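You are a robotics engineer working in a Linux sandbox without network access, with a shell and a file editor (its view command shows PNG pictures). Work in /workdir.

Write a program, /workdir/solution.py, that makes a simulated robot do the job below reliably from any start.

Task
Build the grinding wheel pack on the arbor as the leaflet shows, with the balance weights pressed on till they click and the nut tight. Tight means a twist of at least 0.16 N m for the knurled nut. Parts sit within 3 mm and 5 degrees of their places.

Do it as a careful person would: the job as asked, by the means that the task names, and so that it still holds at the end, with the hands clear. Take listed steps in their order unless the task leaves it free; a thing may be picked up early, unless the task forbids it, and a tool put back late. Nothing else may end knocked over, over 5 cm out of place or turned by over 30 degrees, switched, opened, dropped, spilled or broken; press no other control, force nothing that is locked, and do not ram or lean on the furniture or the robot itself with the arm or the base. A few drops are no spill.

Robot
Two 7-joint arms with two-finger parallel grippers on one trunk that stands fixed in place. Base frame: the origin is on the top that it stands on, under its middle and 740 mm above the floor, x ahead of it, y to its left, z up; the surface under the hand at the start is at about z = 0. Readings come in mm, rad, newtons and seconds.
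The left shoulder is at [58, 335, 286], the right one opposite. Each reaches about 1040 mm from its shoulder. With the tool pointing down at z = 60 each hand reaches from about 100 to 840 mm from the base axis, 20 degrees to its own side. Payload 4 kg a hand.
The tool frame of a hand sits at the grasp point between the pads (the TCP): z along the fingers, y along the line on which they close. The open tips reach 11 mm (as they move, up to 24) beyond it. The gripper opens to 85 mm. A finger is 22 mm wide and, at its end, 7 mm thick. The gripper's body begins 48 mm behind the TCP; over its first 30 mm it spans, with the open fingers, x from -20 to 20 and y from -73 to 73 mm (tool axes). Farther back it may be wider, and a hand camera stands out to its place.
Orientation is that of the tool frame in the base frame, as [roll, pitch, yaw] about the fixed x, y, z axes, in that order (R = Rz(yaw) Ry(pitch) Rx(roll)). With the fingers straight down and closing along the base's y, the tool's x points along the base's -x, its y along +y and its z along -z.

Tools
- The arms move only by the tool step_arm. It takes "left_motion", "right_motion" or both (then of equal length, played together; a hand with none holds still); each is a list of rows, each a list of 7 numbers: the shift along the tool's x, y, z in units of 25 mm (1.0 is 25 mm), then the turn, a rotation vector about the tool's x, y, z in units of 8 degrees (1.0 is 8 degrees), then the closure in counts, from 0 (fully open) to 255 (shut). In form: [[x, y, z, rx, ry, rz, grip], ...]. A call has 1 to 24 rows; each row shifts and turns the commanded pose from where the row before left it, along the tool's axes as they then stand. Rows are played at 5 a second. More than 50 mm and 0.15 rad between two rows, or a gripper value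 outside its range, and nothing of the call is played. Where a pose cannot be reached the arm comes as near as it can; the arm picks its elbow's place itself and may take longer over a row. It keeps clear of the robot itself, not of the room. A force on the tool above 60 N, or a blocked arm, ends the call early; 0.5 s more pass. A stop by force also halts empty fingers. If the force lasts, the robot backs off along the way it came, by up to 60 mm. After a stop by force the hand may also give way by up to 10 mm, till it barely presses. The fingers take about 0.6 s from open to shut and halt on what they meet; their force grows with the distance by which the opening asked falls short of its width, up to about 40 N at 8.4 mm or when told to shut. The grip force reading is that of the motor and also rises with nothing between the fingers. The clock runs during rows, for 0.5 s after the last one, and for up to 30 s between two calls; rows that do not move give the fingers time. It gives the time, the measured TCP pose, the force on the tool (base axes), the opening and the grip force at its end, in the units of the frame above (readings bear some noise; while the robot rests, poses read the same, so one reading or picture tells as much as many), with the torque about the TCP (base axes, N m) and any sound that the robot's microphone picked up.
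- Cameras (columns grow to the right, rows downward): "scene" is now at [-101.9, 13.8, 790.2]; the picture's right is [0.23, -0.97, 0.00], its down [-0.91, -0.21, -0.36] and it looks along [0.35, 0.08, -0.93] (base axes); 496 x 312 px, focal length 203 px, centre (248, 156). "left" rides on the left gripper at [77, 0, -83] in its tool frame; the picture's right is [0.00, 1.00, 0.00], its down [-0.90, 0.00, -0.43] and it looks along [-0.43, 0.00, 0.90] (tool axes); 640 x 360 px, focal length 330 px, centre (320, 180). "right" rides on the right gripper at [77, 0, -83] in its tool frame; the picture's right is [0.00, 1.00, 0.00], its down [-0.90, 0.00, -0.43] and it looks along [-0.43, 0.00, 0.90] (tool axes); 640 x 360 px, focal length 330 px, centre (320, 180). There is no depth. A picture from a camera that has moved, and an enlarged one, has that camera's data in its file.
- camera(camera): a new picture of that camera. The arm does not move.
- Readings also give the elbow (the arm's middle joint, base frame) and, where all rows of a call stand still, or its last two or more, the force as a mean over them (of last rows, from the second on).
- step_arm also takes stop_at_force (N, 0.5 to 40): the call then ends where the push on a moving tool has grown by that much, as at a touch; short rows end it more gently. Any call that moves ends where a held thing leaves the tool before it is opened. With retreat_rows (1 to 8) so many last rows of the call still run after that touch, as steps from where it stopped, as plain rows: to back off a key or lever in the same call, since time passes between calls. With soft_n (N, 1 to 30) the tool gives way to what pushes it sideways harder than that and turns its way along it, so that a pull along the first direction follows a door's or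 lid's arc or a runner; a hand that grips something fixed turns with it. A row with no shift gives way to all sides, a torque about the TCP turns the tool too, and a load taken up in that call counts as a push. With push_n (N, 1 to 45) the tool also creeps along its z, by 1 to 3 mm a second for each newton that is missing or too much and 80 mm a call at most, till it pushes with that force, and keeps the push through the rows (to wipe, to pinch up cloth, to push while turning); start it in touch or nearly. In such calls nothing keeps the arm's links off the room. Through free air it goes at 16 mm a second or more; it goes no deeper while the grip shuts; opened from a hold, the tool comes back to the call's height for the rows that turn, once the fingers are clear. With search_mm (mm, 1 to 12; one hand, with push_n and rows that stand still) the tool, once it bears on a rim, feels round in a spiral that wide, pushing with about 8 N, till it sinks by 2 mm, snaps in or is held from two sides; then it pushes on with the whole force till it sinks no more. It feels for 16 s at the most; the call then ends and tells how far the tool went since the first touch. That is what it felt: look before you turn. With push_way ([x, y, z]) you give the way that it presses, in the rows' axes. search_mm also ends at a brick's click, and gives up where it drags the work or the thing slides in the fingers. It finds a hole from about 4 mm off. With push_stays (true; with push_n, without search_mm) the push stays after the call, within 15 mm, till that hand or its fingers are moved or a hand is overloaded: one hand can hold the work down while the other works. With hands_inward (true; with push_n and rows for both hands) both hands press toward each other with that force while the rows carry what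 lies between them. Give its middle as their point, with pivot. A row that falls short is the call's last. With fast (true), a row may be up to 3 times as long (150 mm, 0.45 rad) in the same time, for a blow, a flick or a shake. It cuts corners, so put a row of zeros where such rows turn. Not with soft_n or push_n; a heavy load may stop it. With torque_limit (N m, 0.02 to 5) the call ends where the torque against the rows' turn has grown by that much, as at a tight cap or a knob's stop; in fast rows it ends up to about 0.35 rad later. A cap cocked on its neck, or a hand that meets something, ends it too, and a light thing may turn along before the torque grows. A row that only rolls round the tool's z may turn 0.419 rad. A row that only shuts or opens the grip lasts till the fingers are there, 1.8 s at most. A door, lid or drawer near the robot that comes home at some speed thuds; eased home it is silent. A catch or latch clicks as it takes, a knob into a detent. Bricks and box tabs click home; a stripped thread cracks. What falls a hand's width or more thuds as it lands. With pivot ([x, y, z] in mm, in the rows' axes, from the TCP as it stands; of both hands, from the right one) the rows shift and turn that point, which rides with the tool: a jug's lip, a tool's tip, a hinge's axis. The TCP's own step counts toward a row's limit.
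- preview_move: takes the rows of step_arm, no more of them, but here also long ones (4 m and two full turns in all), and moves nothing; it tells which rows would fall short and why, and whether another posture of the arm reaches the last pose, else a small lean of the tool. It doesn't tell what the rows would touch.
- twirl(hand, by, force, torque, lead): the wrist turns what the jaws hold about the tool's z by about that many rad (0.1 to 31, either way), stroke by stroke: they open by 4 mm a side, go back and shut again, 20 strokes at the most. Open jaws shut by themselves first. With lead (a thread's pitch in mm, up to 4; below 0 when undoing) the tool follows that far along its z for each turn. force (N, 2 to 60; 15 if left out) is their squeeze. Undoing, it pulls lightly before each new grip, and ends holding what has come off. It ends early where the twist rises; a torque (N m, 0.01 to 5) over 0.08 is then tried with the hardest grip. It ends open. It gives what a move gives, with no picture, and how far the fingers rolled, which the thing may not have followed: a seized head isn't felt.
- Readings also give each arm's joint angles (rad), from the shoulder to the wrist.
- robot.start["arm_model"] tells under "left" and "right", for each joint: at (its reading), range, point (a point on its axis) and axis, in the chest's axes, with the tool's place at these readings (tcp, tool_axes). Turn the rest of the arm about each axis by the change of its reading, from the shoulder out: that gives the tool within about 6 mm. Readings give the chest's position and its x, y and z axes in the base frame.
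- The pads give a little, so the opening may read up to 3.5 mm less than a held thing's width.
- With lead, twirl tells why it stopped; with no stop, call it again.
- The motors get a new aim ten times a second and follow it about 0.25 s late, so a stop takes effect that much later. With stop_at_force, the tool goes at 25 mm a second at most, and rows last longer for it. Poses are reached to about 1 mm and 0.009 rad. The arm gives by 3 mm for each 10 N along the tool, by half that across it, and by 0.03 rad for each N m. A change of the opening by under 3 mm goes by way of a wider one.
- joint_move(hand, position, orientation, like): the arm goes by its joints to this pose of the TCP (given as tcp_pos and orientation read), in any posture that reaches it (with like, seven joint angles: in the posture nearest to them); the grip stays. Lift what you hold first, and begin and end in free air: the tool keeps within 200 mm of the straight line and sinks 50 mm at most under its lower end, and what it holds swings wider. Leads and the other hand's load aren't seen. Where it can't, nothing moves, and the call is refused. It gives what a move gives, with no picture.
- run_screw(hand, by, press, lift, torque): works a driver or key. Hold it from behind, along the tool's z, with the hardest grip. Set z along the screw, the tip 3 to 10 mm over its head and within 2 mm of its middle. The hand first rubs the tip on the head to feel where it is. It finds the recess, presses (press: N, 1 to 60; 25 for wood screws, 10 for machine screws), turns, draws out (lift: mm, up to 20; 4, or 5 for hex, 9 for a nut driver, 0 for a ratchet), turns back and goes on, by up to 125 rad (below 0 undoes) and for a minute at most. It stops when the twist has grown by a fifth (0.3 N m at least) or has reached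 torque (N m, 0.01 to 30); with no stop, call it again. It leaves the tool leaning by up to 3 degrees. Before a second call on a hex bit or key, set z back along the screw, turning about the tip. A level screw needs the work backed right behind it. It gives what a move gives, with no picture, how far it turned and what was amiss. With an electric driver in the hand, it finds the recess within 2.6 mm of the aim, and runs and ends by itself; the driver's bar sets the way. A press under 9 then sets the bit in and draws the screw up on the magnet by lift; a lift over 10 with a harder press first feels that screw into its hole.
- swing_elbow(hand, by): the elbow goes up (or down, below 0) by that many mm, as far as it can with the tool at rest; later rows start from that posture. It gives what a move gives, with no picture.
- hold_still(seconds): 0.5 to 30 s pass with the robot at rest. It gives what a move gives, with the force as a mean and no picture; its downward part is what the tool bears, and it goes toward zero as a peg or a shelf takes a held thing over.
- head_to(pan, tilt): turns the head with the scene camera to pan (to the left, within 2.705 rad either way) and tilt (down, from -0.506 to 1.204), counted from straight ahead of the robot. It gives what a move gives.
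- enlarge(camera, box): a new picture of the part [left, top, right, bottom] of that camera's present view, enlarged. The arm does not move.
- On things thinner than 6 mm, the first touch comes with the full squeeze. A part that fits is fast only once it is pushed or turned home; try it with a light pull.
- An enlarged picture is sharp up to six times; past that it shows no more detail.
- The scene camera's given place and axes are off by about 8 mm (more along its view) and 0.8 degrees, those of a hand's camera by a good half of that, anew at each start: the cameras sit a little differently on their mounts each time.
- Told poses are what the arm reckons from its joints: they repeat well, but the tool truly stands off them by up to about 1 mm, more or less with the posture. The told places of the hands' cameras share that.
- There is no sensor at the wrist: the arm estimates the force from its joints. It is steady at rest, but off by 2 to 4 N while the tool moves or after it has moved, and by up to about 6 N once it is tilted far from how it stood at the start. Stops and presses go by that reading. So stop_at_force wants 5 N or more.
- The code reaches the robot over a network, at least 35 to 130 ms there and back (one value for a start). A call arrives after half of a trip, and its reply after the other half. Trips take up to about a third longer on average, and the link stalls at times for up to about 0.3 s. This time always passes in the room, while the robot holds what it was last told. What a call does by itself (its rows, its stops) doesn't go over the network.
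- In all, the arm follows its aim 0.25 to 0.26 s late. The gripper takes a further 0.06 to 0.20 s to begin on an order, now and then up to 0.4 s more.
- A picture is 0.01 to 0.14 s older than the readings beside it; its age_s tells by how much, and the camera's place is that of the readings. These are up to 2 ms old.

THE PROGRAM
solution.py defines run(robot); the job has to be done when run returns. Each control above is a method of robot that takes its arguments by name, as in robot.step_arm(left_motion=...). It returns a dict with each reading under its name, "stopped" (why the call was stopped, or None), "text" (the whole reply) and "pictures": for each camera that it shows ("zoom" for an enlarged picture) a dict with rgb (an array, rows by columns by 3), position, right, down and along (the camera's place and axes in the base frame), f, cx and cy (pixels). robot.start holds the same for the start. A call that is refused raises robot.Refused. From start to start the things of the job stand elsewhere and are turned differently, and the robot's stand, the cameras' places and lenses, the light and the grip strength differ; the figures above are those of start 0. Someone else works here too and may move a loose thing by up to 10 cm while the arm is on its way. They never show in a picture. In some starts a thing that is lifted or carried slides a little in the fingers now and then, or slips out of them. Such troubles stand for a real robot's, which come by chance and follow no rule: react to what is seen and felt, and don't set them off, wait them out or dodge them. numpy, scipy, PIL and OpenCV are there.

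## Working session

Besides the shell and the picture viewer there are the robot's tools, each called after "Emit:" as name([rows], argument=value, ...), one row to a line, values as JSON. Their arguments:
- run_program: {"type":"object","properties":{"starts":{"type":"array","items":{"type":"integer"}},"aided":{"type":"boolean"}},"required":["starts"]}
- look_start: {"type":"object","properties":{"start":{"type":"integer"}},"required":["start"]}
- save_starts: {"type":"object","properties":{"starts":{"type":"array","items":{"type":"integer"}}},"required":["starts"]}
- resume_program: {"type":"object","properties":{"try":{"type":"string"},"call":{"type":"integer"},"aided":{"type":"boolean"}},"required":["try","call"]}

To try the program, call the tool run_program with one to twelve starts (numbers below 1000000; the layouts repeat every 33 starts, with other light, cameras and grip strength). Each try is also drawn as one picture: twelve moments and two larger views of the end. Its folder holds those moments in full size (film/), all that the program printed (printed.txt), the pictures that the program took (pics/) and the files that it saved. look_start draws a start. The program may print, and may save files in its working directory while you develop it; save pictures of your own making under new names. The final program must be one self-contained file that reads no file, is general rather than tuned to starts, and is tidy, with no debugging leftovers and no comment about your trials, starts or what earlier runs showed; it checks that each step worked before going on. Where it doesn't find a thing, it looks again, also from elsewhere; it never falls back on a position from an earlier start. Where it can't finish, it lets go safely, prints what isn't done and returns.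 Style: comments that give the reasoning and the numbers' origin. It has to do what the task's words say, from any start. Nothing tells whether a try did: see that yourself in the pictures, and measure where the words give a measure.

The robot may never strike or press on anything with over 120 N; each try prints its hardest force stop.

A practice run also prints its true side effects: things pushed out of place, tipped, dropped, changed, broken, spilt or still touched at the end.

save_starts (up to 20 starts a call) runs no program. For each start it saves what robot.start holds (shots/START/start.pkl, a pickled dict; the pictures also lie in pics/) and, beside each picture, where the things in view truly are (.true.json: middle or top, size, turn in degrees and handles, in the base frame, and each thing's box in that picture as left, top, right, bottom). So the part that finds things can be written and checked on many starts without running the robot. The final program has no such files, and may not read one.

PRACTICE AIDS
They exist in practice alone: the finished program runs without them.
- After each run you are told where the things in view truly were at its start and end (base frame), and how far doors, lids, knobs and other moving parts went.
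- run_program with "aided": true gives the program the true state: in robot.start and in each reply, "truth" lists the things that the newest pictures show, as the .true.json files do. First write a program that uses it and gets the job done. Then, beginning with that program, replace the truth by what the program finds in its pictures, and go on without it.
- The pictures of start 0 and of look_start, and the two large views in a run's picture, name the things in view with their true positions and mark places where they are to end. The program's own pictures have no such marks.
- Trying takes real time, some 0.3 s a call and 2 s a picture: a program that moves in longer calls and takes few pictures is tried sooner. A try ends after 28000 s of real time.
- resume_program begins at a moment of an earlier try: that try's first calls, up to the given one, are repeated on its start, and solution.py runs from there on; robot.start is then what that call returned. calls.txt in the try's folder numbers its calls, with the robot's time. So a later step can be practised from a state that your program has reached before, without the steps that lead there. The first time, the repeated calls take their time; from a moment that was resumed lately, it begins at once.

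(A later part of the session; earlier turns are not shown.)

```bash
cd /workdir && cat dev/p3_see.py dev/p4_find.py
```

```text
# ---------------------------------------------------------------------------------------
# Pictures
# ---------------------------------------------------------------------------------------

def lookup(image, pixels):
    """Image values at pixel places (..., 2); a pixel's middle lies at +0.5."""
    flat = (pixels.reshape(-1, 2) - 0.5).astype(np.float32)
    rows = np.resize(flat, (-(-len(flat) // 1024), 1024, 2))     # remap wants a plain 2-d map
    found = cv2.remap(image, rows, None, cv2.INTER_LINEAR, borderMode=cv2.BORDER_REPLICATE)
    return found.reshape(-1, *image.shape[2:])[:len(flat)].reshape(pixels.shape[:-1] + image.shape[2:])


def log_colour(rgb):
    """In log colour, light and colour cast become offsets; +12 damps the grain in the dark."""
    return np.log(rgb + 12)


def edge_field(log):
    """Edges as cosine and sine of their doubled direction.

    The strength saturates at a step of a few per cent: a faint outline then counts as
    much as a stark one.
    """
    smooth = cv2.GaussianBlur(log, (0, 0), 0.9)
    dx, dy = cv2.Sobel(smooth, -1, 1, 0) / 8, cv2.Sobel(smooth, -1, 0, 1) / 8
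    power = (dx * dx + dy * dy).sum(2) + 0.025 ** 2
    return np.array([(dx * dx - dy * dy).sum(2), (2 * dx * dy).sum(2)]) / power


@dataclass
class View:
    """A picture with its camera; the columns of axes are right, down and along."""
    rgb: np.ndarray
    eye: np.ndarray
    axes: np.ndarray
    f: float
    centre: np.ndarray

    @classmethod
    def of(cls, picture, eye=None, axes=None):
        if eye is None:
            eye = np.array(picture["position"], float)
            axes = np.column_stack([picture["right"], picture["down"], picture["along"]])
        return cls(np.asarray(picture["rgb"], np.float32), eye, axes, picture["f"],
                   np.array([picture["cx"], picture["cy"]]))

    @property
    def size(self):
        return np.array(self.rgb.shape[1::-1])

    def project(self, points):
        seen = (points - self.eye) @ self.axes
        return self.centre + self.f * seen[..., :2] / np.maximum(seen[..., 2:], 1.0)

    def margin(self, pixels):
        """How far pixel places lie inside the picture's border."""
        return np.minimum(pixels, self.size - pixels).min(-1)

    def slide(self, point, z):
        """Where the line of sight through the point meets height z."""
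        return self.eye + (point - self.eye) * (z - self.eye[2]) / (point[2] - self.eye[2])


class Plan:
    """Pictures from one viewpoint, redrawn as seen from above on a level plane."""

    def __init__(self, views, middle, half, z, step):
        self.view, self.step = views[0], step
        x, y = (np.arange(-h, h + step / 2, step) for h in np.broadcast_to(half, 2))
        self.points = np.stack(np.broadcast_arrays(middle[0] + x, middle[1] + y[:, None], z), -1)
        rgb = np.zeros(self.points.shape, np.float32)
        best = np.zeros(rgb.shape[:2])
        for view in views:
            pixels = view.project(self.points)
            margin = view.margin(pixels)
            better = margin > best
            if better.any():
                rgb[better] = lookup(view.rgb, pixels[better])
                best[better] = margin[better]
        self.seen = best > 0
        self.log = log_colour(rgb)
        self.cos, self.sin = edge_field(self.log) * self.seen

    def circles(self, radius):
        """For each place, how well edges follow a circle of this radius round it (0 to 1)."""
        n = int(radius / self.step) + 2
        y, x = np.mgrid[-n:n + 1, -n:n + 1] * self.step
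        ring = np.exp(-2 * ((np.hypot(x, y) - radius) / self.step) ** 2)
        ring, angle = ring / ring.sum(), 2 * np.arctan2(y, x)
        return (cv2.filter2D(self.cos, -1, ring * np.cos(angle))
                + cv2.filter2D(self.sin, -1, ring * np.sin(angle))).clip(0)

    def peaks(self, score, least, apart):
        """(score, place) of the local maxima, the best first."""
        tops = (score == ndimage.maximum_filter(score, int(2 * apart / self.step) | 1)) & (score > least)
        return sorted(zip(score[tops], self.points[tops]), key=lambda peak: -peak[0])

    def read(self, image, spots):
        """Values of a map of this plan at these places."""
        return lookup(image, (spots - self.points[0, 0])[..., :2] / self.step + 0.5)

    def ring(self, middle, inner, outer):
        """Log colours on a ring, in 24 directions at 3 radii."""
        spots = middle + level(np.arange(24) * 15 * DEG)[:, None] * np.linspace(inner, outer, 3)[:, None]
        return self.read(self.log, spots).reshape(-1, 3)


def outline(pieces, eye, screens=()):
    """Points and tangents of those edges of (kind, offset) pieces that the eye sees."""
    points, tangents = [], []
    for kind, offset in pieces:
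        for radius, z in kind.edges:
            angles = np.linspace(0, 2 * np.pi, int(np.clip(4 * radius, 24, 72)), endpoint=False)
            points.append(offset + radius * level(angles) + z * UP)
            tangents.append(level(angles + np.pi / 2))
        x, y, _ = eye - offset
        for (_, radius, low, high), side in product(kind.solids, (-1, 1)):
            if np.hypot(x, y) > radius + 15:
                heights = np.arange(low + 1.5, high - 0.5, 1.5)[:, None]
                grazed = level(np.arctan2(y, x) + side * np.arccos(radius / np.hypot(x, y)))
                points.append(offset + radius * grazed + heights * UP)
                tangents.append(np.ones_like(heights) * UP)
    points, tangents = np.vstack(points), np.vstack(tangents)
    rays = eye - points
    flat, rise = rays[:, :2], np.where(abs(rays[:, 2]) < 1e-6, 1e-6, rays[:, 2])
    hidden, skin = np.zeros(len(points), bool), 0.2
    for kind, offset in [*pieces, *screens]:
        start = points - offset
        nearest = -(start[:, :2] * flat).sum(1) / (flat * flat).sum(1).clip(1e-6)
        for inner, outer, low, high in kind.solids:
            # The stretch of each ray that lies at the solid's height, and its radii there.
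            enter, leave = np.sort((np.array([[low + skin], [high - skin]]) - start[:, 2]) / rise, 0).clip(0, 1)
            radii = [np.linalg.norm(start[:, :2] + flat * t[:, None], axis=1)
                     for t in (nearest.clip(enter, leave), enter, leave)]
            hidden |= (leave > enter) & (radii[0] < outer - skin) & (np.maximum(*radii[1:]) > inner + skin)
    return points[~hidden], tangents[~hidden]


@dataclass
class Fit:
    at: np.ndarray
    axes: np.ndarray
    support: float      # share of the model's edges that the picture shows within a pixel


def best_shift(log, pixels, normals, reach, shrink):
    """The pixel shift that lays most model edges on like edges of the shrunken picture."""
    field = edge_field(cv2.resize(log, None, fx=1 / shrink, fy=1 / shrink, interpolation=cv2.INTER_AREA))
    n, (height, width) = int(reach / shrink) + 1, field.shape[1:]
    column, row = np.minimum(pixels // shrink, (width - 1, height - 1)).astype(int).T
    doubled, score = 2 * np.arctan2(normals[:, 1], normals[:, 0]), 0
    for plane, weights in zip(field, (np.cos(doubled), np.sin(doubled))):
        template = np.zeros(plane.shape, np.float32)
        np.add.at(template, (row, column), weights)
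        score = score + cv2.matchTemplate(np.pad(plane, n), template, cv2.TM_CCORR)
    return (np.array(np.unravel_index(score.argmax(), score.shape))[::-1] - n) * float(shrink)


def edge_offsets(log, pixels, normals, expected, width):
    """How far along its normal each model edge has an edge of the picture, and how surely."""
    steps = np.arange(-3 * width - 3, 3 * width + 3.1, 0.25)
    offsets = expected[:, None] + steps
    spots = pixels[:, None] + offsets[..., None] * normals[:, None]
    along = (normals[:, ::-1] * (1, -1))[:, None]
    profile = sum(lookup(log, spots + k * along) for k in (-2, -1, 0, 1, 2)) / 5
    slope = np.linalg.norm(ndimage.gaussian_filter1d(profile, 3.0, axis=1, order=1), axis=2) * 4
    crest = (slope > np.roll(slope, 1, 1)) & (slope >= np.roll(slope, -1, 1))
    weight = crest * slope ** 2 / (slope ** 2 + 0.035 ** 2) * np.exp(-0.5 * (steps / width) ** 2)
    total = weight.sum(1) + 1e-9
    return (weight * offsets).sum(1) / total, total / (total + 0.15)


def fit(view, model, at, axes, give, reach):
    """Moves a model till its edges lie on the picture's.

    model(eye) gives edge points and tangents in the model's own frame; give is how far
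    it may well be shifted and turned along its axes, reach how far to search across.
    """
    log, give, change = log_colour(view.rgb), np.array(give, float), np.zeros(6)
    per_mm = view.f / np.linalg.norm(at + axes @ model((view.eye - at) @ axes)[0].mean(0) - view.eye)

    def pose(change):
        return at + axes @ (change * give)[:3], axes @ turn((change * give)[3:])

    def draw(change, points):
        origin, rot = pose(change)
        return view.project(origin + points @ rot.T)

    shrink = max(1, round(0.4 * per_mm))
    for stage, width in enumerate((2.0 * shrink, 1.5 * shrink, shrink, 0.7 * shrink + 0.3, 1.0, 0.8, 0.8)):
        origin, rot = pose(change)
        points, tangents = model((view.eye - origin) @ rot)
        inside = view.margin(draw(change, points)) > 3
        if inside.sum() < 20:
            return Fit(at, axes, 0.0)
        points, tangents = points[inside], tangents[inside]
        pixels = draw(change, points)
        normals = unit(draw(change, points + 0.01 * tangents) - pixels)[:, ::-1] * (1, -1)
        slopes = np.stack([((draw(change + 1e-3 * e, points) - pixels) * normals).sum(1) / 1e-3
                           for e in np.eye(6)], 1)
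        expected = np.zeros(len(points))
        if stage == 0:
            expected = normals @ best_shift(log, pixels, normals, reach * per_mm, shrink)
        offsets, sure = edge_offsets(log, pixels, normals, expected, width)
        # Neighbouring points share their errors, so each counts as if twice as unsure.
        weighted = slopes.T * sure / (2 * width) ** 2
        change = change + np.linalg.solve(weighted @ slopes + np.eye(6), weighted @ offsets - change)
    return Fit(*pose(change), float(np.mean((sure > 0.6) & (abs(offsets) < 1.0))))


# ---------------------------------------------------------------------------------------
# Finding things
# ---------------------------------------------------------------------------------------

CAMERA_EYE = np.array([77.0, 0.0, -84.0])       # the hand camera's usual place on the tool
CAMERA_AXES = about(1, -25.45 * DEG) @ about(2, 90 * DEG)


def finger_outline(gap):
    """The fingers' outline as their own camera sees it, in the tool frame.

    A pad is 21.9 mm wide and 7.2 mm thick, with corners rounded by 5.3 mm.
    """
    half, corner, thick, tip = 10.94, 5.32, 7.23, 10.25
    points, tangents = [], []
    for side in (-1, 1):
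        y, x0, z0 = side * gap / 2, half - corner, tip - corner
        rows = ([((x, y, tip), (1, 0, 0)) for x in np.linspace(-x0, x0, 12)]
                + [((-half, y, z), (0, 0, 1)) for z in np.linspace(z0 - 1, tip - 28, 20)]
                + [((-x0 - corner * np.sin(a), y, z0 + corner * np.cos(a)), (np.cos(a), 0, np.sin(a)))
                   for a in np.linspace(0.2, 1.4, 8)]
                + [((x0 + corner * 0.82, y + side * d, z0 + corner * 0.57), (0, 1, 0))
                   for d in np.linspace(1, thick - 1, 14)]
                + [((half, y + side * thick, z), (0, 0, 1)) for z in np.linspace(z0 - 1, tip - 11, 6)])
        points += [row[0] for row in rows]
        tangents += [row[1] for row in rows]
    return np.array(points), np.array(tangents, float)


def fit_mount(picture, gap):
    """The camera's true place on the tool, from where the open fingers show in its picture."""
    points, tangents = finger_outline(gap)
    model = ((points - CAMERA_EYE) @ CAMERA_AXES, tangents @ CAMERA_AXES)
    view = View.of(picture, np.zeros(3), np.eye(3))
    # The data sheet's errors, 5 mm and 0.45 degrees, are larger along the view: try many depths.
    best = max((fit(view, lambda eye: model, depth * UP, np.eye(3), [3, 3, 6] + [0.0045] * 3, 12.0)
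                for depth in np.arange(-21.0, 22.0, 3.0)), key=lambda found: found.support)
    axes = CAMERA_AXES @ best.axes.T
    return Fit(CAMERA_EYE - axes @ best.at, axes, best.support)


def tint(log):
    """Log colours as brightness, green over red and blue over red."""
    return log @ np.array([[1 / 3, -1, -1], [1 / 3, 1, 0], [1 / 3, 0, 1]], np.float32)


def table_colour(view):
    """The table's log colour in this camera, from the stretch before the robot's trunk."""
    pixels = view.project(np.array(list(product(range(150, 460, 10), range(-250, 260, 10), [0]))))
    return np.median(lookup(log_colour(view.rgb), pixels[view.margin(pixels) > 0]), axis=0)


def is_table(log, table):
    """Shade and sheen change the table's brightness much, its hue little."""
    return (abs(tint(log - table) - (-0.1, 0, 0)) < (0.65, 0.07, 0.14)).all(-1)


def find_plate(plan, table):
    """The arbor's foot and the heading of a long side of its plate (either one)."""
    small = tint(cv2.resize(plan.log, None, fx=0.25, fy=0.25, interpolation=cv2.INTER_AREA) - table)
    bare = cv2.resize(is_table(plan.log, table).astype(np.float32), small.shape[1::-1], interpolation=cv2.INTER_AREA)
    y, x = np.mgrid[-24:25, -24:25] * 4 * plan.step
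    inside, outside = np.hypot(x, y) < 46, abs(np.hypot(x, y) - 84) < 10
    # Coarsely: a dark grey patch with table all round it.
    dark = ((abs(small[..., 0] + 1.0) < 0.8) & (small[..., 2] > 0.15)).astype(np.float32)
    patch = cv2.filter2D(dark, -1, inside / inside.sum()) * cv2.filter2D(bare, -1, outside / outside.sum())
    tops = np.argwhere((patch == ndimage.maximum_filter(patch, 25)) & (patch > 0.15))
    tops = sorted(tops, key=lambda top: -patch[tuple(top)])[:4]
    # Finely: the plate's straight edges and its four screws, at any turn.
    screws = plan.circles(SCREW.radius)
    along = np.linspace(-0.42, 0.42, 16)[:, None]
    sides = np.array([(side / 2 * np.eye(3)[i] + along * np.eye(3)[1 - i]) * PLATE
                      for i in (0, 1) for side in (-1, 1)])
    shifts = np.array(list(product(np.arange(-16, 17, 1.5), np.arange(-16, 17, 1.5), [0])))
    best = (0.0, None, None)
    for (row, column), heading in product(tops, np.arange(0, 180, 3) * DEG):
        middles = plan.points[4 * row, 4 * column] + shifts
        rot = about(2, heading).T
        spots = middles[:, None, None] + sides @ rot
        across = np.cos(2 * heading) * plan.read(plan.cos, spots) + np.sin(2 * heading) * plan.read(plan.sin, spots)
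        score = (across.mean(2) @ [1, 1, -1, -1] / 4 + plan.read(screws, middles[:, None] + SCREWS @ rot).mean(1)) / 2
        best = max(best, (score.max(), middles[score.argmax()], heading), key=lambda entry: entry[0])
    if best[0] < 0.45:
        return None
    return plan.view.slide(best[1], PLATE[2]) * (1, 1, 0), best[2]


def find_leaflet(view, table, arbor):
    """The leaflet's x, y and heading: white paper with the dark "from above" panel on it."""
    def on_face(us, ss):
        """u runs to the reader's right from the middle, s up the face, which leans by 30 degrees."""
        return np.array([(-LEAFLET[1] / 2 + s / 2, -u, 4 + s * 0.866) for u, s in product(us, ss)])

    spread = np.linspace(-195, 195, 14)
    groups = (on_face([118, 185], [22, 47, 72]), on_face([95, 202], [20, 47, 75]),      # panel, beside it
              on_face(spread[:10], [9]), on_face([-200, 200], [40, 90]),                # foot and sides
              np.array([(-LEAFLET[1] / 2 - 12, u, 0) for u in spread]),                 # table before it
              on_face([50], [229]), on_face([-151], [141]), on_face([150], [141]))      # wheels, flange
    colours = tint(cv2.GaussianBlur(log_colour(view.rgb), (0, 0), 0.8) - table)

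    def score(places):
        rot = np.swapaxes(about(2, places[:, 2]), 1, 2)
        panel, beside, foot, sides, before, green, pink, blue = (
            lookup(colours, view.project((places * (1, 1, 0))[:, None] + group @ rot)) for group in groups)
        paper = np.concatenate([beside, foot, sides], 1)
        white = np.minimum(paper[..., 0] + 0.1, paper[..., 2] * 1.5).clip(-0.3, 0.35).mean(1)
        hues = (green[:, 0, 1] - pink[:, 0, 1]).clip(0, 0.4) + (blue[:, 0, 2] - 0.3).clip(0, 0.4)
        return (3 * white - panel[..., 0].clip(-0.7, 0.3).mean(1) + 0.5 * hues
                - 3 * abs(before[..., 2]).clip(0, 0.3).mean(1))

    # It stands within sight of the arbor and faces it, more or less.
    grid = np.mgrid[-420:421:12, -420:421:12, -36:37:6].reshape(3, -1).T * (1, 1, DEG)
    grid = grid[abs(np.hypot(grid[:, 0], grid[:, 1]) - 310) < 110]
    grid += np.column_stack([np.full((len(grid), 2), arbor[:2]), np.arctan2(grid[:, 1], grid[:, 0])])
    best = grid[score(grid).argmax()]
    grid = best + np.mgrid[-15:16:2.5, -15:16:2.5, -8:9].reshape(3, -1).T * (1, 1, DEG)
    scores = score(grid)
    return tuple(grid[scores > scores.max() - 0.05].mean(0)) if scores.max() > 1.0 else None


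def by_colour(shape, face):
    """The kind of a part of that shape whose face has this tint against the table, or None."""
    bright, green, blue = face
    if shape is GREEN:      # the wheels and the balance flange are of one size
        rules = ((BLUE, blue > 0.55 and blue - green > 0.25), (GREEN, green > 0.22),
                 (PINK, green < -0.14), (CREAM, bright > 0.1 and blue > -0.15))
        return next((kind for kind, holds in rules if holds), None)
    grey = abs(green - 0.08) < 0.17 and -0.15 < blue < 0.8      # a glare is clipped and loses its hue
    holds = {BACK: grey and bright < -0.3, SPACER: grey and bright > -0.45, NUT: grey, WEIGHT: blue < -0.15}
    return shape if holds[shape] else None


def find_parts(plan, table):
    """The parts that stand upright on the table in this plan."""
    found = []
    for shape, outer, bore, least in ((GREEN, 28.7, 8.8, 0.45), (BACK, 21.7, 8.8, 0.5), (SPACER, 17.7, 8.8, 0.6),
                                      (NUT, 15.7, 6.8, 0.6), (WEIGHT, 5.8, 3.0, 0.45)):
        # The top face is nearer to the camera than the plan's plane, so it looks larger.
        scale = (plan.view.eye[2] - plan.points[0, 0, 2]) / (plan.view.eye[2] - shape.height)
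        outer, bore = outer * scale, bore * scale
        for score, place in plan.peaks(np.sqrt(plan.circles(outer) * plan.circles(bore)), least, outer):
            round_it = plan.ring(place, outer + 8, outer + 16)
            bare = is_table(round_it, table)
            if bare.mean() < 0.4:
                continue
            ground = np.median(round_it[bare], axis=0)
            rim = bore + (outer - bore) * np.array([0.65, 0.85] if shape is GREEN else [0.3, 0.8])
            face, hole = (tint(np.median(plan.ring(place, *radii), axis=0) - ground) for radii in (rim, (0, bore / 2)))
            kind = by_colour(shape, face)
            if kind is None or (kind is WEIGHT and hole[0] > -0.4):
                continue
            # A wheel's label passes for a small ring too; the nut's deep bore is darker than a ring's.
            score += 0.2 if shape is GREEN else 0.1 * np.clip(-hole[0] - 0.7, -1, 1) if kind is NUT else 0
            found.append((score, Thing(kind, plan.view.slide(place, kind.height) * (1, 1, 0))))
    parts = []
    for _, thing in sorted(found, key=lambda entry: -entry[0]):
        if not any(thing.overlaps(other, 8) for other in parts):
            parts.append(thing)
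    return parts


def find_pins(view, foot):
    """The heading of a pin of the balance flange that stands on this foot."""
    plan = Plan([view], foot, 30, foot[2] + BLUE.height + PIN.height, 0.25)
    angles = np.arange(360) * DEG
    ring = plan.read(plan.circles(1.7) + plan.circles(2.5), foot + PIN_CIRCLE * level(angles))
    return angles[ring.reshape(3, 120).sum(0).argmax()]
```

```bash
cd /workdir && cat dev/p5_plan.py dev/p6_hand.py
```

```text
# ---------------------------------------------------------------------------------------
# Planning
# ---------------------------------------------------------------------------------------

HEADINGS = np.arange(24) * 15 * DEG
SWIVELS = np.array([0, -20, 20, -40, 40, -60, 60]) * DEG
PARK = np.array([0.0, 0.05, 0.0, 0.95, 0.0, 1.85, 0.0])    # folded, the hand 580 mm over the table
SPAN = (262.0, 722.0)   # the elbow allows 243 to 735 mm from shoulder to wrist
SPARE_GAP = 14.0        # the fingers open this much wider than a part to go round it


@dataclass
class Load:
    """A part in the fingers: its foot and its axes in the tool frame."""
    thing: Thing
    at: np.ndarray
    axes: np.ndarray

    @classmethod
    def planned(cls, thing, tilt):
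        """The grasp at this tilt, with the pads' lowest corner at the kind's grip_z."""
        tip, axes = tip_reach(2 * thing.kind.radius), tool_axes(0.0, tilt).T
        up, corner = axes[:, 2], np.array([-11.0, 0.0, tip])
        # Only the low corner of a leaning pad reaches a flat part, so the part's axis goes there.
        through = np.array([-5.7 * min(1.0, tilt / (25 * DEG)), 0.0, tip - 5.3])
        return cls(thing, through + up * ((corner - through) @ up - thing.kind.grip_z), axes)

    def poses(self, feet, headings):
        """TCP places and tool axes that stand the part upright on these feet."""
        axes = about(2, headings) @ self.axes.T
        return feet - axes @ self.at, axes

    @property
    def gap(self):
        return 2 * self.thing.kind.radius

    def balls(self):
        kind = self.thing.kind
        middle = self.at + self.axes[:, 2] * kind.height / 2
        return np.vstack([finger_balls(self.gap), [*middle, np.hypot(kind.radius, kind.height / 2)]])


@dataclass
class Options:
    """For each heading of a job at one place: its cost and the posture to begin it in."""
    headings: np.ndarray
    cost: np.ndarray
    joints: np.ndarray

    def best(self):
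        i = self.cost.argmin()
        return self.headings[i], self.joints[i]


def rate(room, hand, headings, tcps, axes, gap):
    """Rates going through tool places (step, heading, 3) with these axes (heading, 3, 3)."""
    arm, options = hand.arm, Options(headings, np.full(len(axes), np.inf), np.zeros((len(axes), 7)))
    near = room.hand_clearance(tcps, axes, finger_balls(gap)).min(0)
    span = arm.span(tcps, axes)
    spare = np.minimum(span - SPAN[0], SPAN[1] - span).min(0)
    fits = (near > 1.5) & (spare > 0)
    for tcp, rot in hand.refused:
        fits &= (np.linalg.norm(tcps - tcp, axis=-1).min(0) > 60) | ((axes * rot).sum((1, 2)) < 2.9)
    if not fits.any():
        return options
    postures = arm.inverse(tcps[:, fits, None], axes[fits, None], SWIVELS)  # branch, step, heading, swivel
    slack = arm.slack(postures).min(1)
    links = room.arm_clearance(postures[0]).min(0)
    smooth = abs(np.diff(postures, axis=1)).max((1, -1)) < 1.2
    first = postures[:, 0]
    # Each margin costs the more the thinner it is; plain postures near the present one are cheap.
    cost = (0.4 / (slack.clip(0) + 0.05) + 30 / (links.clip(0) + 10) + abs(SWIVELS)
            + abs(first) @ [0.1, 0, 0.25, 0, 0.25, 0, 0.15] + 0.2 * abs(first - hand.joints).max(-1))
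    cost = np.where((slack > 0.12) & (links > 0) & smooth, cost, np.inf)
    cost, first = (np.moveaxis(a, 1, 0).reshape(fits.sum(), -1, *a.shape[3:]) for a in (cost, first))
    options.cost[fits] = cost.min(1) + 30 / (near[fits] + 2) + 20 / (spare[fits] + 10)
    options.joints[fits] = first[np.arange(len(first)), cost.argmin(1)]
    return options


def route(room, start, goal, extra):
    """Postures that lead from start to goal by straight joint moves, or None."""
    arm = room.arm
    ends = np.array([start, goal])
    margin = min(15.0, room.clearance(ends, extra).min() - 3)
    lowest = min(120.0, arm.forward(ends)[2][:, 2].min() - 15)

    def free(a, b, samples):
        line = a[..., None, :] + (b - a)[..., None, :] * np.linspace(0, 1, samples)[:, None]
        _, _, tcp, axes = arm.forward(line)
        span = arm.span(tcp, axes)
        return ((room.clearance(line, extra) > margin) & (tcp[..., 2] > lowest) & (span > 250)).all(-1)

    def surely_free(path):
        return all(free(a, b, int(abs(b - a).max() / 0.02) + 3) for a, b in zip(path, path[1:]))

    def length(*path):
        """How far the hand and the elbow travel; sampled, since straight joint moves swing out."""
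        line = np.concatenate([np.linspace(a, b, 6) for a, b in zip(path, path[1:])])
        elbow, _, tcp, _ = arm.forward(line)
        steps = [np.linalg.norm(np.diff(p, axis=0), axis=-1).sum(0) for p in (tcp, elbow, line)]
        return steps[0] + 0.3 * steps[1] + 60 * steps[2]

    if surely_free(ends):
        return [goal]
    # Detours: postures strewn round the straight move and toward the parked one, ever wider.
    random = np.random.default_rng(0)
    for spread in (0.12, 0.25, 0.5):
        share, rise = random.random((2, 300, 1))
        vias = start + (goal - start) * (1.4 * share - 0.2).clip(0, 1)
        vias[:, 1::2] += ((PARK * arm.sign - vias) * rise * 2 * spread)[:, 1::2]
        vias = (vias + random.normal(0, spread, vias.shape)).clip(arm.low + 0.1, arm.high - 0.1)
        vias = vias[room.clearance(vias, extra) > 25]
        starts, goals = np.broadcast_to(start, vias.shape), np.broadcast_to(goal, vias.shape)
        out, back = free(starts, vias, 14), free(vias, goals, 14)
        paths = [[start, via, goal] for via in vias[out & back]]
        if not paths and out.any() and back.any():
            a, b = random.choice(vias[out], 150), random.choice(vias[back], 150)
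            paths = [[start, p, q, goal] for p, q, ok in zip(a, b, free(a, b, 14)) if ok]
        for path in sorted(paths, key=lambda path: length(*path))[:20]:
            if surely_free(path):
                return path[1:]
    return None


def legs(arm, start, goal):
    """Splits a straight joint move so that joint_move has no cause to take another way."""
    line = np.linspace(start, goal, 11)
    tcp = arm.forward(line)[2]
    bulge = np.linalg.norm(tcp - np.linspace(tcp[0], tcp[-1], 11), axis=1).max()
    if bulge < 100 and tcp[:, 2].min() > min(tcp[0, 2], tcp[-1, 2]) - 25 and abs(goal - start).max() < 2:
        return [goal]
    return legs(arm, start, line[5]) + legs(arm, line[5], goal)


# ---------------------------------------------------------------------------------------
# A hand with its arm and camera
# ---------------------------------------------------------------------------------------

class Slipped(Trouble):
    """The part has left the fingers."""


class Link:
    """Passes calls to the robot and keeps its latest readings."""

    def __init__(self, robot):
        self.robot, self.state = robot, robot.start

    def __call__(self, tool, **arguments):
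        try:
            reply = getattr(self.robot, tool)(**arguments)
        except self.robot.Refused as refusal:
            raise Trouble(f"{tool} was refused: {refusal}") from None
        if "left_tcp_pos" in reply:
            self.state = reply
        return reply

    def enlarged(self, camera, wide, low, high):
        """The picture of at least the pixel box low to high of that camera's wide view."""
        size = wide.size * np.clip(((high - low) / wide.size).max(), 1 / 6, 1)
        corner = ((low + high - size) / 2).clip(0, wide.size - size)
        box = [float(v) for v in (*corner, *(corner + size))]
        return self("enlarge", camera=camera, box=box)["pictures"]["zoom"]


class Hand:
    def __init__(self, link, side):
        self.link, self.side = link, side
        self.arm = Arm(link.state["arm_model"][side], link.state["chest position"])
        self.home = PARK * self.arm.sign
        self.other = None
        self.lens = link.state["pictures"][side]
        self.mount = fit_mount(self.lens, self.gap)
        self.counts = 0
        self.load = None
        self.refused = []       # tool poses that the arm could not take

    tcp = property(lambda self: np.array(self.link.state[self.side + "_tcp_pos"], float))
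    joints = property(lambda self: np.array(self.link.state[self.side + "_joint angles"], float))
    force = property(lambda self: np.array(self.link.state[self.side + "_contact_force"], float))
    gap = property(lambda self: float(self.link.state[self.side + "_finger_gap"]))

    @property
    def axes(self):
        return Rotation.from_euler("xyz", self.link.state[self.side + "_orientation"]).as_matrix()

    @property
    def foot(self):
        """Where the foot of the held part is."""
        return self.tcp + self.axes @ self.load.at

    @property
    def parked(self):
        return np.linalg.norm(self.tcp - self.arm.forward(self.home)[2]) < 20

    def act(self, tool, **arguments):
        reply = self.link(tool, **arguments)
        # The pads give by up to 3.5 mm; a smaller opening than that means empty fingers.
        if self.load and self.gap < self.load.gap - 5:
            name, self.load = self.load.thing.kind.name, None
            raise Slipped(f"the {name} slipped out of the fingers")
        return reply

    def rows(self, rows, **options):
        rows = [[*(float(v) for v in row), self.counts] for row in rows]
        return self.act("step_arm", **{self.side + "_motion": rows}, **options)

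    def rest(self, count=3, **options):
        return self.rows(np.zeros((count, 6)), **options)

    def move(self, tcp, axes=None, step=20.0, **options):
        """Goes in a straight line, step mm to a row; tells whether it met something."""
        start, shift = self.axes, tcp - self.tcp
        spin = np.zeros(3) if axes is None else Rotation.from_matrix(start.T @ axes).as_rotvec()
        n = int(max(np.linalg.norm(shift) / step, np.linalg.norm(spin) / 0.1)) + 1
        rows = [[*(shift / n @ start @ turn(spin * i / n) / 25), *(spin / n / (8 * DEG))] for i in range(n)]
        for i in range(0, n, 24):
            if self.rows(rows[i:i + 24], **options)["stopped"]:
                return True
        return False

    def go(self, tcp, axes=None, step=20.0):
        """A move through free air, which has to arrive."""
        if self.move(tcp, axes, step) or np.linalg.norm(self.tcp - tcp) > 5:
            self.refused.append((tcp, self.axes if axes is None else axes))
            raise Trouble(f"the {self.side} hand did not get where it was sent")

    def open_to(self, gap):
        self.counts = int(np.clip(round(255 * (1 - gap / 85)), 0, 255))
        self.rest(1)

    def travel(self, room, goal):
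        path = route(room, self.joints, goal, self.load.balls() if self.load else finger_balls(self.gap))
        if path is None:
            self.refused.append(self.arm.forward(goal)[2:])
            raise Trouble(f"the {self.side} arm has no free way")
        self.follow(path)

    def follow(self, path):
        for via in path:
            for joints in legs(self.arm, self.joints, via):
                _, _, tcp, axes = self.arm.forward(joints)
                reply = self.act("joint_move", hand=self.side, position=tcp.tolist(), like=joints.tolist(),
                                 orientation=Rotation.from_matrix(axes).as_euler("xyz").tolist())
                if reply["stopped"]:
                    raise Trouble(f"the {self.side} arm was stopped: {reply['stopped']}")

    @property
    def camera_pose(self):
        """From the TCP and the measured mount: the told place is off by several mm."""
        return self.tcp + self.axes @ self.mount.at, self.axes @ self.mount.axes

    def view(self, points=None, border=6.0):
        """A picture, enlarged round the points with a border of so many mm if they are given."""
        eye, axes = self.camera_pose
        if points is None:
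            return View.of(self.link("camera", camera=self.side)["pictures"][self.side], eye, axes)
        wide = View.of(self.lens, eye, axes)
        points = points.reshape(-1, 3)
        pixels = wide.project(points)
        extra = border * wide.f / np.linalg.norm(points - eye, axis=1).min()
        return View.of(self.link.enlarged(self.side, wide, pixels.min(0) - extra, pixels.max(0) + extra), eye, axes)

    def measure(self, pieces, at, axes, give, reach, screens=(), view=None):
        """Fits pieces that are expected at this pose, in a picture enlarged round them."""
        def model(eye):
            return outline(pieces, eye, screens)

        if view is None:
            view = self.view(at + model((self.camera_pose[0] - at) @ axes)[0] @ axes.T, reach + 2)
        found = fit(view, model, at, axes, give, reach)
        # A long search treats the shape as flat, so a short one from its result has to follow.
        return found if reach < 8 else fit(view, model, found.at * (1, 1, 0) + at * UP, axes, give, 4.0)
```

```bash
cd /workdir && cat dev/p7_job.py dev/p9_debug.py
```

```text
# ---------------------------------------------------------------------------------------
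# The job
# ---------------------------------------------------------------------------------------

# Tilts of the grasp and what they cost.  At 35 degrees the palm passes the shaft and the
# camera looks straight down the bore; twirl needs the fingers along the nut's axis.
DISC_TILTS = {35 * DEG: 0.0, 45 * DEG: 0.8, 25 * DEG: 0.8, 0.0: 1.5, 55 * DEG: 2.5}
TILTS = {WEIGHT: {0.0: 0.0}, NUT: {0.0: 0.0}}
STILL = 1e-6    # the give of a freedom that a fit is not to use


@dataclass
class Seat:
    """Where a part belongs: its foot from the arbor's foot, and where its way down begins."""
    kind: Kind
    offset: np.ndarray
    entry: float


class Job:
    def __init__(self, robot):
        self.link = Link(robot)
        self.hands = left, right = [Hand(self.link, side) for side in SIDES]
        left.other, right.other = right, left
        self.world = World()
        self.table = {}                 # the table's colour in each camera
        self.head_error = np.zeros(3)   # what the head camera's places have to be shifted by

    # -- Moving about -------------------------------------------------------------------

    def travel(self, hand, joints):
        self.park(hand.other)
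        hand.travel(Room(self.world, hand), joints)

    def park(self, hand):
        if not hand.parked:
            hand.travel(Room(self.world, hand, idle_joints=hand.other.joints), hand.home)

    # -- Looking ------------------------------------------------------------------------

    def note(self, things, eye, doubt):
        """Enters what a camera at eye has found; a surer sighting replaces a less sure one."""
        world, seen = self.world, []
        for thing in things:
            sight = np.linspace(thing.at + thing.top * UP, eye, 150)
            from_axis = np.linalg.norm((sight - world.arbor)[:, :2], axis=1)
            if (world.leaflet_distance(sight).min() == 0 or from_axis[0] < 45
                    or (world.built and from_axis[sight[:, 2] < world.stack_top + 20].min() < 25)):
                continue    # a drawing on the leaflet, or a part of the pack
            thing.doubt = doubt
            twins = [known for known in world.loose if known.overlaps(thing, known.doubt + doubt)]
            if all(known.doubt >= doubt for known in twins):
                world.loose = [known for known in world.loose if known not in twins] + [thing]
                seen.append(thing)
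        return seen

    def scan(self, hand=None):
        """Maps the table in enlarged tiles, from a hand's camera or the head's."""
        world, camera = self.world, hand.side if hand else "scene"
        pose = hand.camera_pose if hand else ()
        wide = View.of(self.link("camera", camera=camera)["pictures"][camera], *pose)
        if camera not in self.table:
            self.table[camera] = table_colour(wide)
        table, middle, half = self.table[camera], (520, 0), (560, 720)
        rough = Plan([wide], middle, half, 0.0, 20.0)
        n = 3 if hand else 5        # either way about one pixel to the millimetre
        size = wide.size / n
        boxes = np.unique(wide.project(rough.points[is_table(rough.log, table) & rough.seen]) // size, axis=0)
        tiles = [View.of(self.link.enlarged(camera, wide, box * size - 2, (box + 1) * size + 2), *pose)
                 for box in boxes]
        plan = Plan(tiles or [wide], middle, half, 10.0, 1.0)
        if world.arbor is None:
            world.arbor, world.front = find_plate(plan, table) or (None, 0.0)
        if world.arbor is not None and world.leaflet is None:
            world.leaflet = find_leaflet(wide, table, world.arbor)
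        if world.leaflet is not None:
            # The plate's lettered side is the one that faces away from the leaflet.
            world.front += np.pi * (np.cos(world.front - world.leaflet[2]) > 0)
            parts = find_parts(plan, table)
            for thing in parts if hand is None else ():
                thing.at += self.head_error
            self.note(parts, wide.eye, 8.0 if hand else 12.0)

    def survey(self):
        """Parks the arms out of the view, then finds arbor, leaflet and parts."""
        world = self.world
        for hand in self.hands:
            hand.go(hand.tcp + 75 * UP)     # well over the leaflet, wherever it stands
            hand.follow([hand.home])
        for pan, hand in ((0.0, None), (0.0, self.hands[0]), (0.0, self.hands[1]), (0.5, None), (-0.5, None)):
            if world.leaflet is None:
                self.link("head_to", pan=pan, tilt=1.02)
                self.scan(hand)
        if world.leaflet is None:
            raise GiveUp("the arbor and its leaflet were not found")
        # The hand cameras are measured in, the head's is not: the arbor ties its map to theirs.
        fits = [hand.measure(world.pack(), world.arbor, np.eye(3), [20, 20, 1, 0.003, 0.003, 0.03], 40)
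                for hand in self.hands]
        fits = [found for found in fits if found.support > 0.5]
        if fits:
            self.head_error = (np.mean([found.at for found in fits], 0) - world.arbor) * (1, 1, 0)
            world.arbor, world.doubt = world.arbor + self.head_error, 6.0
            world.front += np.mean([np.arctan2(found.axes[1, 0], found.axes[0, 0]) for found in fits])
            world.leaflet = tuple(world.leaflet + self.head_error)
            for thing in world.loose:
                thing.at += self.head_error

    def look_at(self, spot, turned=0.0):
        """Maps the table from 380 mm over a spot; tells whether a hand could get there."""
        best = (np.inf, None, None)
        for hand, tilt in product(self.hands, (25 * DEG, 50 * DEG)):
            axes = tool_axes(HEADINGS, tilt)
            tcp = spot - axes @ (CAMERA_EYE + 380 * CAMERA_AXES[:, 2])
            options = rate(Room(self.world, hand), hand, HEADINGS, np.stack([tcp, tcp]), axes, 85.0)
            options.cost += tilt + 2 * hand.parked + 3 * np.cos(HEADINGS - turned)
            best = min(best, (options.cost.min(), hand, options.best()[1]), key=lambda entry: entry[0])
        if best[1] is not None:
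            self.travel(best[1], best[2])
            self.scan(best[1])

    def find(self, kind, near=None):
        """The known loose parts of a kind; if there is none, looks from ever more places."""
        def from_parked(hand):
            for arm in self.hands:
                self.park(arm)
            self.scan(hand)

        arbor = self.world.arbor
        looks = [] if near is None else [partial(self.look_at, near)]
        looks += [partial(from_parked, hand) for hand in (*self.hands, None)]
        looks += [partial(self.look_at, arbor + 170 * level(heading), heading) for heading in np.arange(4) * 90 * DEG]
        looks += [partial(self.look_at, np.array([150.0, y, 0.0])) for y in (-480, -160, 160, 480)]
        for look in [lambda: None, *looks]:
            look()
            things = [thing for thing in self.world.loose if thing.kind is kind]
            if things:
                return things
        raise GiveUp(f"no {kind.name} is to be seen")

    def measure_loose(self, hand, thing, reach):
        """Measures a part on the table closely; tells whether it is there."""
        view = hand.view(thing.at + thing.reach * level(HEADINGS) + [[[0, 0, 0]], [[0, 0, thing.top]]], reach + 2)
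        found = hand.measure([(thing.kind, np.zeros(3))], thing.at, np.eye(3),
                             [reach, reach, 1, 0.002, 0.002, STILL], reach, view=view)
        if found.support < thing.kind.support:
            return False
        thing.at, thing.doubt = found.at * (1, 1, 0), 2.0
        if thing.kind is BLUE:
            thing.spin = find_pins(view, found.at)
        return True

    def measure_load(self, hand):
        """Measures how the part sits in the fingers now; it may have slid or turned."""
        load, kind = hand.load, hand.load.thing.kind
        found = hand.measure(load.thing.pieces(), hand.foot, hand.axes @ load.axes,
                             [3, 1, 2, 0.01, 0.08, 0.1 if kind is BLUE else STILL], 7)
        if found.support < kind.support:
            raise Trouble(f"the {kind.name} does not sit in the fingers as it should")
        load.at, load.axes = (found.at - hand.tcp) @ hand.axes, hand.axes.T @ found.axes

    def measure_pack(self, hand):
        """The pack's pose as this hand sees it now, which shares the errors of its own place."""
        world = self.world
        screens = [(hand.load.thing.kind, hand.foot - world.arbor)] if hand.load else []
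        found = hand.measure(world.pack(), world.arbor, np.eye(3),
                             [world.doubt + 2, world.doubt + 2, 1, 0.003, 0.003, 0.03], world.doubt + 4, screens)
        if found.support < 0.4:
            raise Trouble("the pack does not look as it should")
        world.arbor, world.doubt = found.at * (1, 1, 0), 0.0
        return found

    # -- Choosing hand and grasp --------------------------------------------------------

    def table_options(self, hand, load, foot, headings=HEADINGS):
        """Picking up or setting down at foot: from a view of it, over it, then down."""
        tcp, axes = load.poses(foot, headings)
        tcps = np.stack([tcp - 60 * axes[..., 2] + 25 * UP, tcp + 25 * UP, tcp])
        return rate(Room(self.world, hand, but=load.thing), hand, headings, tcps, axes, load.gap + SPARE_GAP)

    def seat_options(self, hand, load, seat, headings=HEADINGS):
        """Seating: from a view of the seat past the part, over the seat, then down."""
        foot = self.world.arbor + seat.offset
        aside = foot * (1, 1, 0) + (TIP_Z + 14) * UP - (load.gap / 2 + 26) * level(headings)
        feet = np.stack(np.broadcast_arrays(aside, foot * (1, 1, 0) + seat.entry * UP, foot))
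        return rate(Room(self.world, hand, floor=foot[2]), hand, headings, *load.poses(feet, headings),
                    load.gap + SPARE_GAP)

    def direct_plans(self, thing, seat):
        """(cost, hand, load, pick options) for each grasp that takes the part to its seat."""
        for hand, (tilt, extra) in product(self.hands, TILTS.get(thing.kind, DISC_TILTS).items()):
            load = Load.planned(thing, tilt)
            picks = self.table_options(hand, load, thing.at)
            if np.isfinite(picks.cost.min()):
                seating = self.seat_options(hand, load, seat).cost
                if thing.kind is BLUE:
                    # Its pins have to end at set headings, so pick and seating go in pairs.
                    shift = round((self.world.front - thing.spin) / HEADINGS[1])
                    picks.cost += np.tile(np.roll(seating, -shift).reshape(3, -1).min(0), 3)
                else:
                    picks.cost += seating.min()
                yield picks.cost.min() + extra + 1.0 * (hand.parked and not hand.other.parked), hand, load, picks

    def plan(self, things, seat):
        """Hand, load, pick options and, where no one grasp will do, a spot to regrasp at."""
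        plans = [plan for thing in things for plan in self.direct_plans(thing, seat) if plan[0] < 40]
        if plans:
            return *min(plans, key=lambda plan: plan[0])[1:], None
        plans = []
        for thing, hand, (tilt, extra) in product(things, self.hands, DISC_TILTS.items()):
            load = Load.planned(thing, tilt)
            picks = self.table_options(hand, load, thing.at)
            plans.append((picks.cost.min() + extra, hand, load, picks))
        for _, hand, load, picks in sorted((plan for plan in plans if plan[0] < np.inf), key=lambda plan: plan[0]):
            room = Room(self.world, hand, but=load.thing)
            spots = np.vstack([self.world.arbor + radius * level(HEADINGS) for radius in (125, 160)])
            spots = spots[room.distance(spots) > load.gap / 2 + 35]
            for spot in sorted(spots, key=lambda spot: np.linalg.norm(spot - load.thing.at)):
                stand_in = Thing(load.thing.kind, spot)
                if (self.table_options(hand, load, spot).cost.min() < 12
                        and any(plan[0] < 20 for plan in self.direct_plans(stand_in, seat))):
                    return hand, load, picks, spot
        raise GiveUp(f"no hand can take the {seat.kind.name} to its place")

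    # -- Handling -----------------------------------------------------------------------

    def inspect(self, hand, thing):
        """Looks at a part and its neighbours from near by; the part as now known, or None."""
        wide = hand.view()
        self.world.loose.remove(thing)
        seen = self.note(find_parts(Plan([wide], thing.at, 150, 10.0, 1.0), self.table[hand.side]), wide.eye, 3.0)
        same = [other for other in seen if other.kind is thing.kind and other.overlaps(thing, 25)]
        if same:
            thing.at, thing.doubt = same[0].at, same[0].doubt
            self.world.loose.remove(same[0])
        elif any(other.overlaps(thing, 0) for other in seen):
            return False
        if not self.measure_loose(hand, thing, thing.doubt + 3):
            return False
        self.world.loose.append(thing)
        return True

    def pick(self, hand, load, heading):
        """From the view of the part to holding it 70 mm up."""
        thing = load.thing
        tcp, axes = load.poses(thing.at, heading)
        hand.go(tcp + (thing.top + 14) * UP, axes)
        for _ in range(3):
            blocked = hand.move(tcp, stop_at_force=8) and hand.tcp[2] > tcp[2] + 2
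            # A last look, as the part may be moved while the hand is on its way.
            if not self.measure_loose(hand, thing, 6.0) or blocked:
                raise Trouble(f"the {thing.kind.name} is not between the fingers")
            tcp, _ = load.poses(thing.at, heading)
            if np.linalg.norm((tcp - hand.tcp)[:2]) < 2.0:
                break
        hand.open_to(load.gap - 9)      # 8.4 mm short of the width gives the full 40 N
        if abs(hand.gap - load.gap + 1) > 2.8:
            raise Trouble(f"the fingers did not close on the {thing.kind.name}")
        hand.load = load
        load.at = (thing.at - hand.tcp) @ hand.axes
        thing.spin -= heading           # from here on it counts from the load's own x axis
        self.world.loose.remove(thing)
        hand.go(hand.tcp + 70 * UP)
        self.measure_load(hand)

    def let_go(self, hand, height):
        """Opens the fingers and lifts their tips to that height."""
        load, foot = hand.load, hand.foot
        hand.load = None
        hand.open_to(load.gap + SPARE_GAP)
        hand.go(hand.tcp + (height - foot[2]) * UP)

    def set_down(self, hand, spot):
        load = hand.load
        heading, joints = self.table_options(hand, load, spot).best()
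        self.travel(hand, joints)
        self.measure_load(hand)
        hand.go(*load.poses(spot + 25 * UP, heading))
        hand.move(hand.tcp - (hand.foot[2] + 4) * UP, stop_at_force=8)
        self.world.loose.append(Thing(load.thing.kind, hand.foot * (1, 1, 0), 3.0, load.thing.spin + heading))
        self.let_go(hand, 70)

    def fetch(self, seat):
        """Gets a part for the seat into a hand that can seat it."""
        near = self.missed
        for _ in range(8):
            holder = next((hand for hand in self.hands if hand.load), None)
            if holder:
                return holder
            hand, load, picks, spot = self.plan(self.find(seat.kind, near), seat)
            thing, (heading, joints) = load.thing, picks.best()
            near = self.missed = thing.at
            if abs(joints - hand.joints).max() > 0.02:
                self.travel(hand, joints)
            hand.open_to(load.gap + SPARE_GAP)
            if not self.inspect(hand, thing):
                continue
            # What the close look has shown may call for another grasp.
            still_good = self.table_options(hand, load, thing.at, np.array([heading])).cost[0] < 20
            if still_good and thing.kind is BLUE and spot is None:
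                ends = self.world.front - thing.spin + heading + np.arange(3) * 120 * DEG
                still_good = self.seat_options(hand, load, seat, ends).cost.min() < 20
            if still_good or np.linalg.norm(thing.at - near) < 2.5 and thing.kind is not BLUE:
                self.pick(hand, load, heading)
                if spot is not None:
                    self.set_down(hand, spot)
        raise Trouble(f"the {seat.kind.name} could not be picked up")

    def line_up(self, hand, seat):
        """Brings the held part over its seat; gives the seat's place as this hand sees it."""
        load, headings = hand.load, HEADINGS
        if seat.kind is BLUE:
            # The leaflet's view from above has one pin toward the plate's lettered side.
            headings = self.world.front - load.thing.spin + np.arange(3) * 120 * DEG
        options = self.seat_options(hand, load, seat, headings)
        if options.cost.min() == np.inf:
            raise Trouble(f"the {seat.kind.name} can't be seated as it is held")
        heading, joints = options.best()
        self.travel(hand, joints)
        self.measure_load(hand)
        pack = self.measure_pack(hand)
        over = pack.at + pack.axes @ (seat.offset * (1, 1, 0) + 120 * UP)
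        over[2] = seat.entry
        hand.go(*load.poses(over * (1, 1, 0) + (TIP_Z + 8) * UP, heading))
        for _ in range(4):
            self.measure_load(hand)
            lean = np.linalg.norm((hand.axes @ load.axes)[:2, 2])
            if np.linalg.norm((hand.foot - over)[:2]) < 0.7 and lean < 1.2 * DEG:
                break
            hand.go(*load.poses(over, heading))
        return over * (1, 1, 0) + seat.offset[2] * UP, heading

    # -- The leaflet's steps ------------------------------------------------------------

    def put_disc(self, kind):
        world = self.world
        seat = Seat(kind, world.stack_top * UP, TIP_Z + 5)
        hand = self.fetch(seat)
        thing = hand.load.thing
        foot, heading = self.line_up(hand, seat)
        hand.move(hand.tcp + (foot[2] - 4 - hand.foot[2]) * UP, stop_at_force=10)
        if abs(hand.foot[2] - foot[2]) > 2.5:
            raise Trouble(f"the {kind.name} stopped {hand.foot[2] - foot[2]:.0f} mm over its place")
        world.built.append(kind)
        if kind is BLUE:
            world.pin_angle = heading + thing.spin
        self.let_go(hand, TIP_Z + 30)

    def put_weight(self, pin):
        world = self.world
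        seat = Seat(WEIGHT, world.pin(pin), world.stack_top + PIN.height + 5)
        hand = self.fetch(seat)
        foot, _ = self.line_up(hand, seat)
        for force in (6, 10, 15, 22, 30, 40):
            hand.move(hand.tcp + (foot[2] - 14 - hand.foot[2]) * UP, stop_at_force=force)
            print("   press", force, hand.foot - foot, self.link.state["text"].split("head pan")[1][20:])
            if "click" in self.link.state["text"]:
                break
        self.measure_load(hand)
        print("   after", hand.foot - foot)
        world.weighted.append(pin)
        self.let_go(hand, TIP_Z + 30)

    def put_nut(self):
        world = self.world
        seat = Seat(NUT, world.stack_top * UP, TIP_Z + 5)
        hand = self.fetch(seat)
        foot, _ = self.line_up(hand, seat)
        hand.move(hand.tcp + (foot[2] - 4 - hand.foot[2]) * UP, stop_at_force=6)
        print("   touch", hand.foot - foot)
        load, hand.load = hand.load, None
        for i in range(5):
            r = hand.act("twirl", hand=hand.side, by=20, lead=1.75, force=15, torque=0.22)
            print("   twirl", hand.tcp + hand.axes @ load.at - foot, r["text"].split("head pan")[1][20:], hand.joints)
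            hand.measure([(NUT, np.zeros(3))], hand.tcp + hand.axes @ load.at, np.eye(3), [2, 2, 3, .02, .02, STILL], 6)
            if "twist" in r["text"] and hand.tcp[2] + (hand.axes @ load.at)[2] - foot[2] < 2:
                break
        hand.open_to(load.gap + SPARE_GAP)
        hand.go(hand.tcp + 60 * UP)

    def back_off(self):
        """After trouble: empty fingers open a little, and any low hand rises straight up."""
        for hand in self.hands:
            if hand.load is None and hand.gap < 60 and not hand.parked:
                hand.open_to(hand.gap + SPARE_GAP)
            near_arbor = np.linalg.norm((hand.tcp - self.world.arbor)[:2]) < 90
            rise = (TIP_Z + 50 if near_arbor else 100) - hand.tcp[2]
            if rise > 0:
                hand.move(hand.tcp + rise * UP, step=10.0)

    def attempt(self, step, *arguments):
        self.missed = None
        for _ in range(6):
            try:
                return step(*arguments)
            except Trouble as trouble:
                print(f"Trying again: {trouble}.")
                self.back_off()
        raise GiveUp("a step failed six times")

    def build(self):
        self.survey()
        print(self.world)
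        for hand in self.hands:
            self.table[hand.side] = table_colour(hand.view())
        for kind in STACK:
            print(kind.name)
            self.attempt(self.put_disc, kind)
        for pin in range(3):
            print("weight")
            self.attempt(self.put_weight, pin)
        print("nut")
        self.attempt(self.put_nut)
        for hand in self.hands:
            self.park(hand)


def run(robot):
    Job(robot).build()


# ---- development only ----
import pickle as _pk
from PIL import Image as _Im
np.set_printoptions(precision=2, suppress=True, linewidth=200)
_fit0, _call0, _n = fit, Link.__call__, [0]
def fit(view, model, at, axes, give, reach):
    f = _fit0(view, model, at, axes, give, reach)
    if np.any(view.eye):
        _n[0] += 1
        im = view.rgb.astype(np.uint8).copy()
        for u, v in view.project(f.at + model((view.eye - f.at) @ f.axes)[0] @ f.axes.T) - .5:
            if abs(u) < 1e4 and abs(v) < 1e4: cv2.circle(im, (int(u * 16), int(v * 16)), 6, (255, 0, 255), -1, cv2.LINE_AA, 4)
        cv2.putText(im, f"{_n[0]} {f.support:.2f}", (5, 22), 0, .7, (255, 255, 0), 2)
        _Im.fromarray(im).save(f"fit{_n[0]:03d}.jpg", quality=88)
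        _pk.dump(dict(rgb=view.rgb.astype(np.uint8), eye=view.eye, axes=view.axes, f=view.f, centre=view.centre, at=at, rot=axes, give=give, reach=reach), open(f"fit{_n[0]:03d}.pkl", "wb"))
        print(f"   fit{_n[0]:03d} sup {f.support:.2f} at {f.at} moved {f.at - at} turned {Rotation.from_matrix(axes.T @ f.axes).as_rotvec() / DEG}")
    return f
def _call(self, tool, **a):
    r = _call0(self, tool, **a)
    _n.append(0)
    h = a.get('hand') or ('left' if 'left_motion' in a else 'right' if 'right_motion' in a else None)
    if h:
        known = ('left', 'right', 'chest', 'head', 'pict', 'truth', 'text', 'time')
        opts = {k: v for k, v in a.items() if k not in ('hand', 'left_motion', 'right_motion', 'position', 'orientation', 'like')}
        print(f"  #{len(_n) - 1} {r['time_s']} {tool} {h[0]} {opts or ''} {r[h + '_tcp_pos']} F{r[h + '_contact_force']} gap {r[h + '_finger_gap']}/{r[h + '_grasp_force']}",
              {k: str(v)[:70] for k, v in r.items() if not k.startswith(known + ('stopped in',)) and v} or '',
              f"dq {abs(np.array(r[h + '_joint angles']) - a['like']).max():.2f}" if 'like' in a else '')
    return r
Link.__call__ = _call
```

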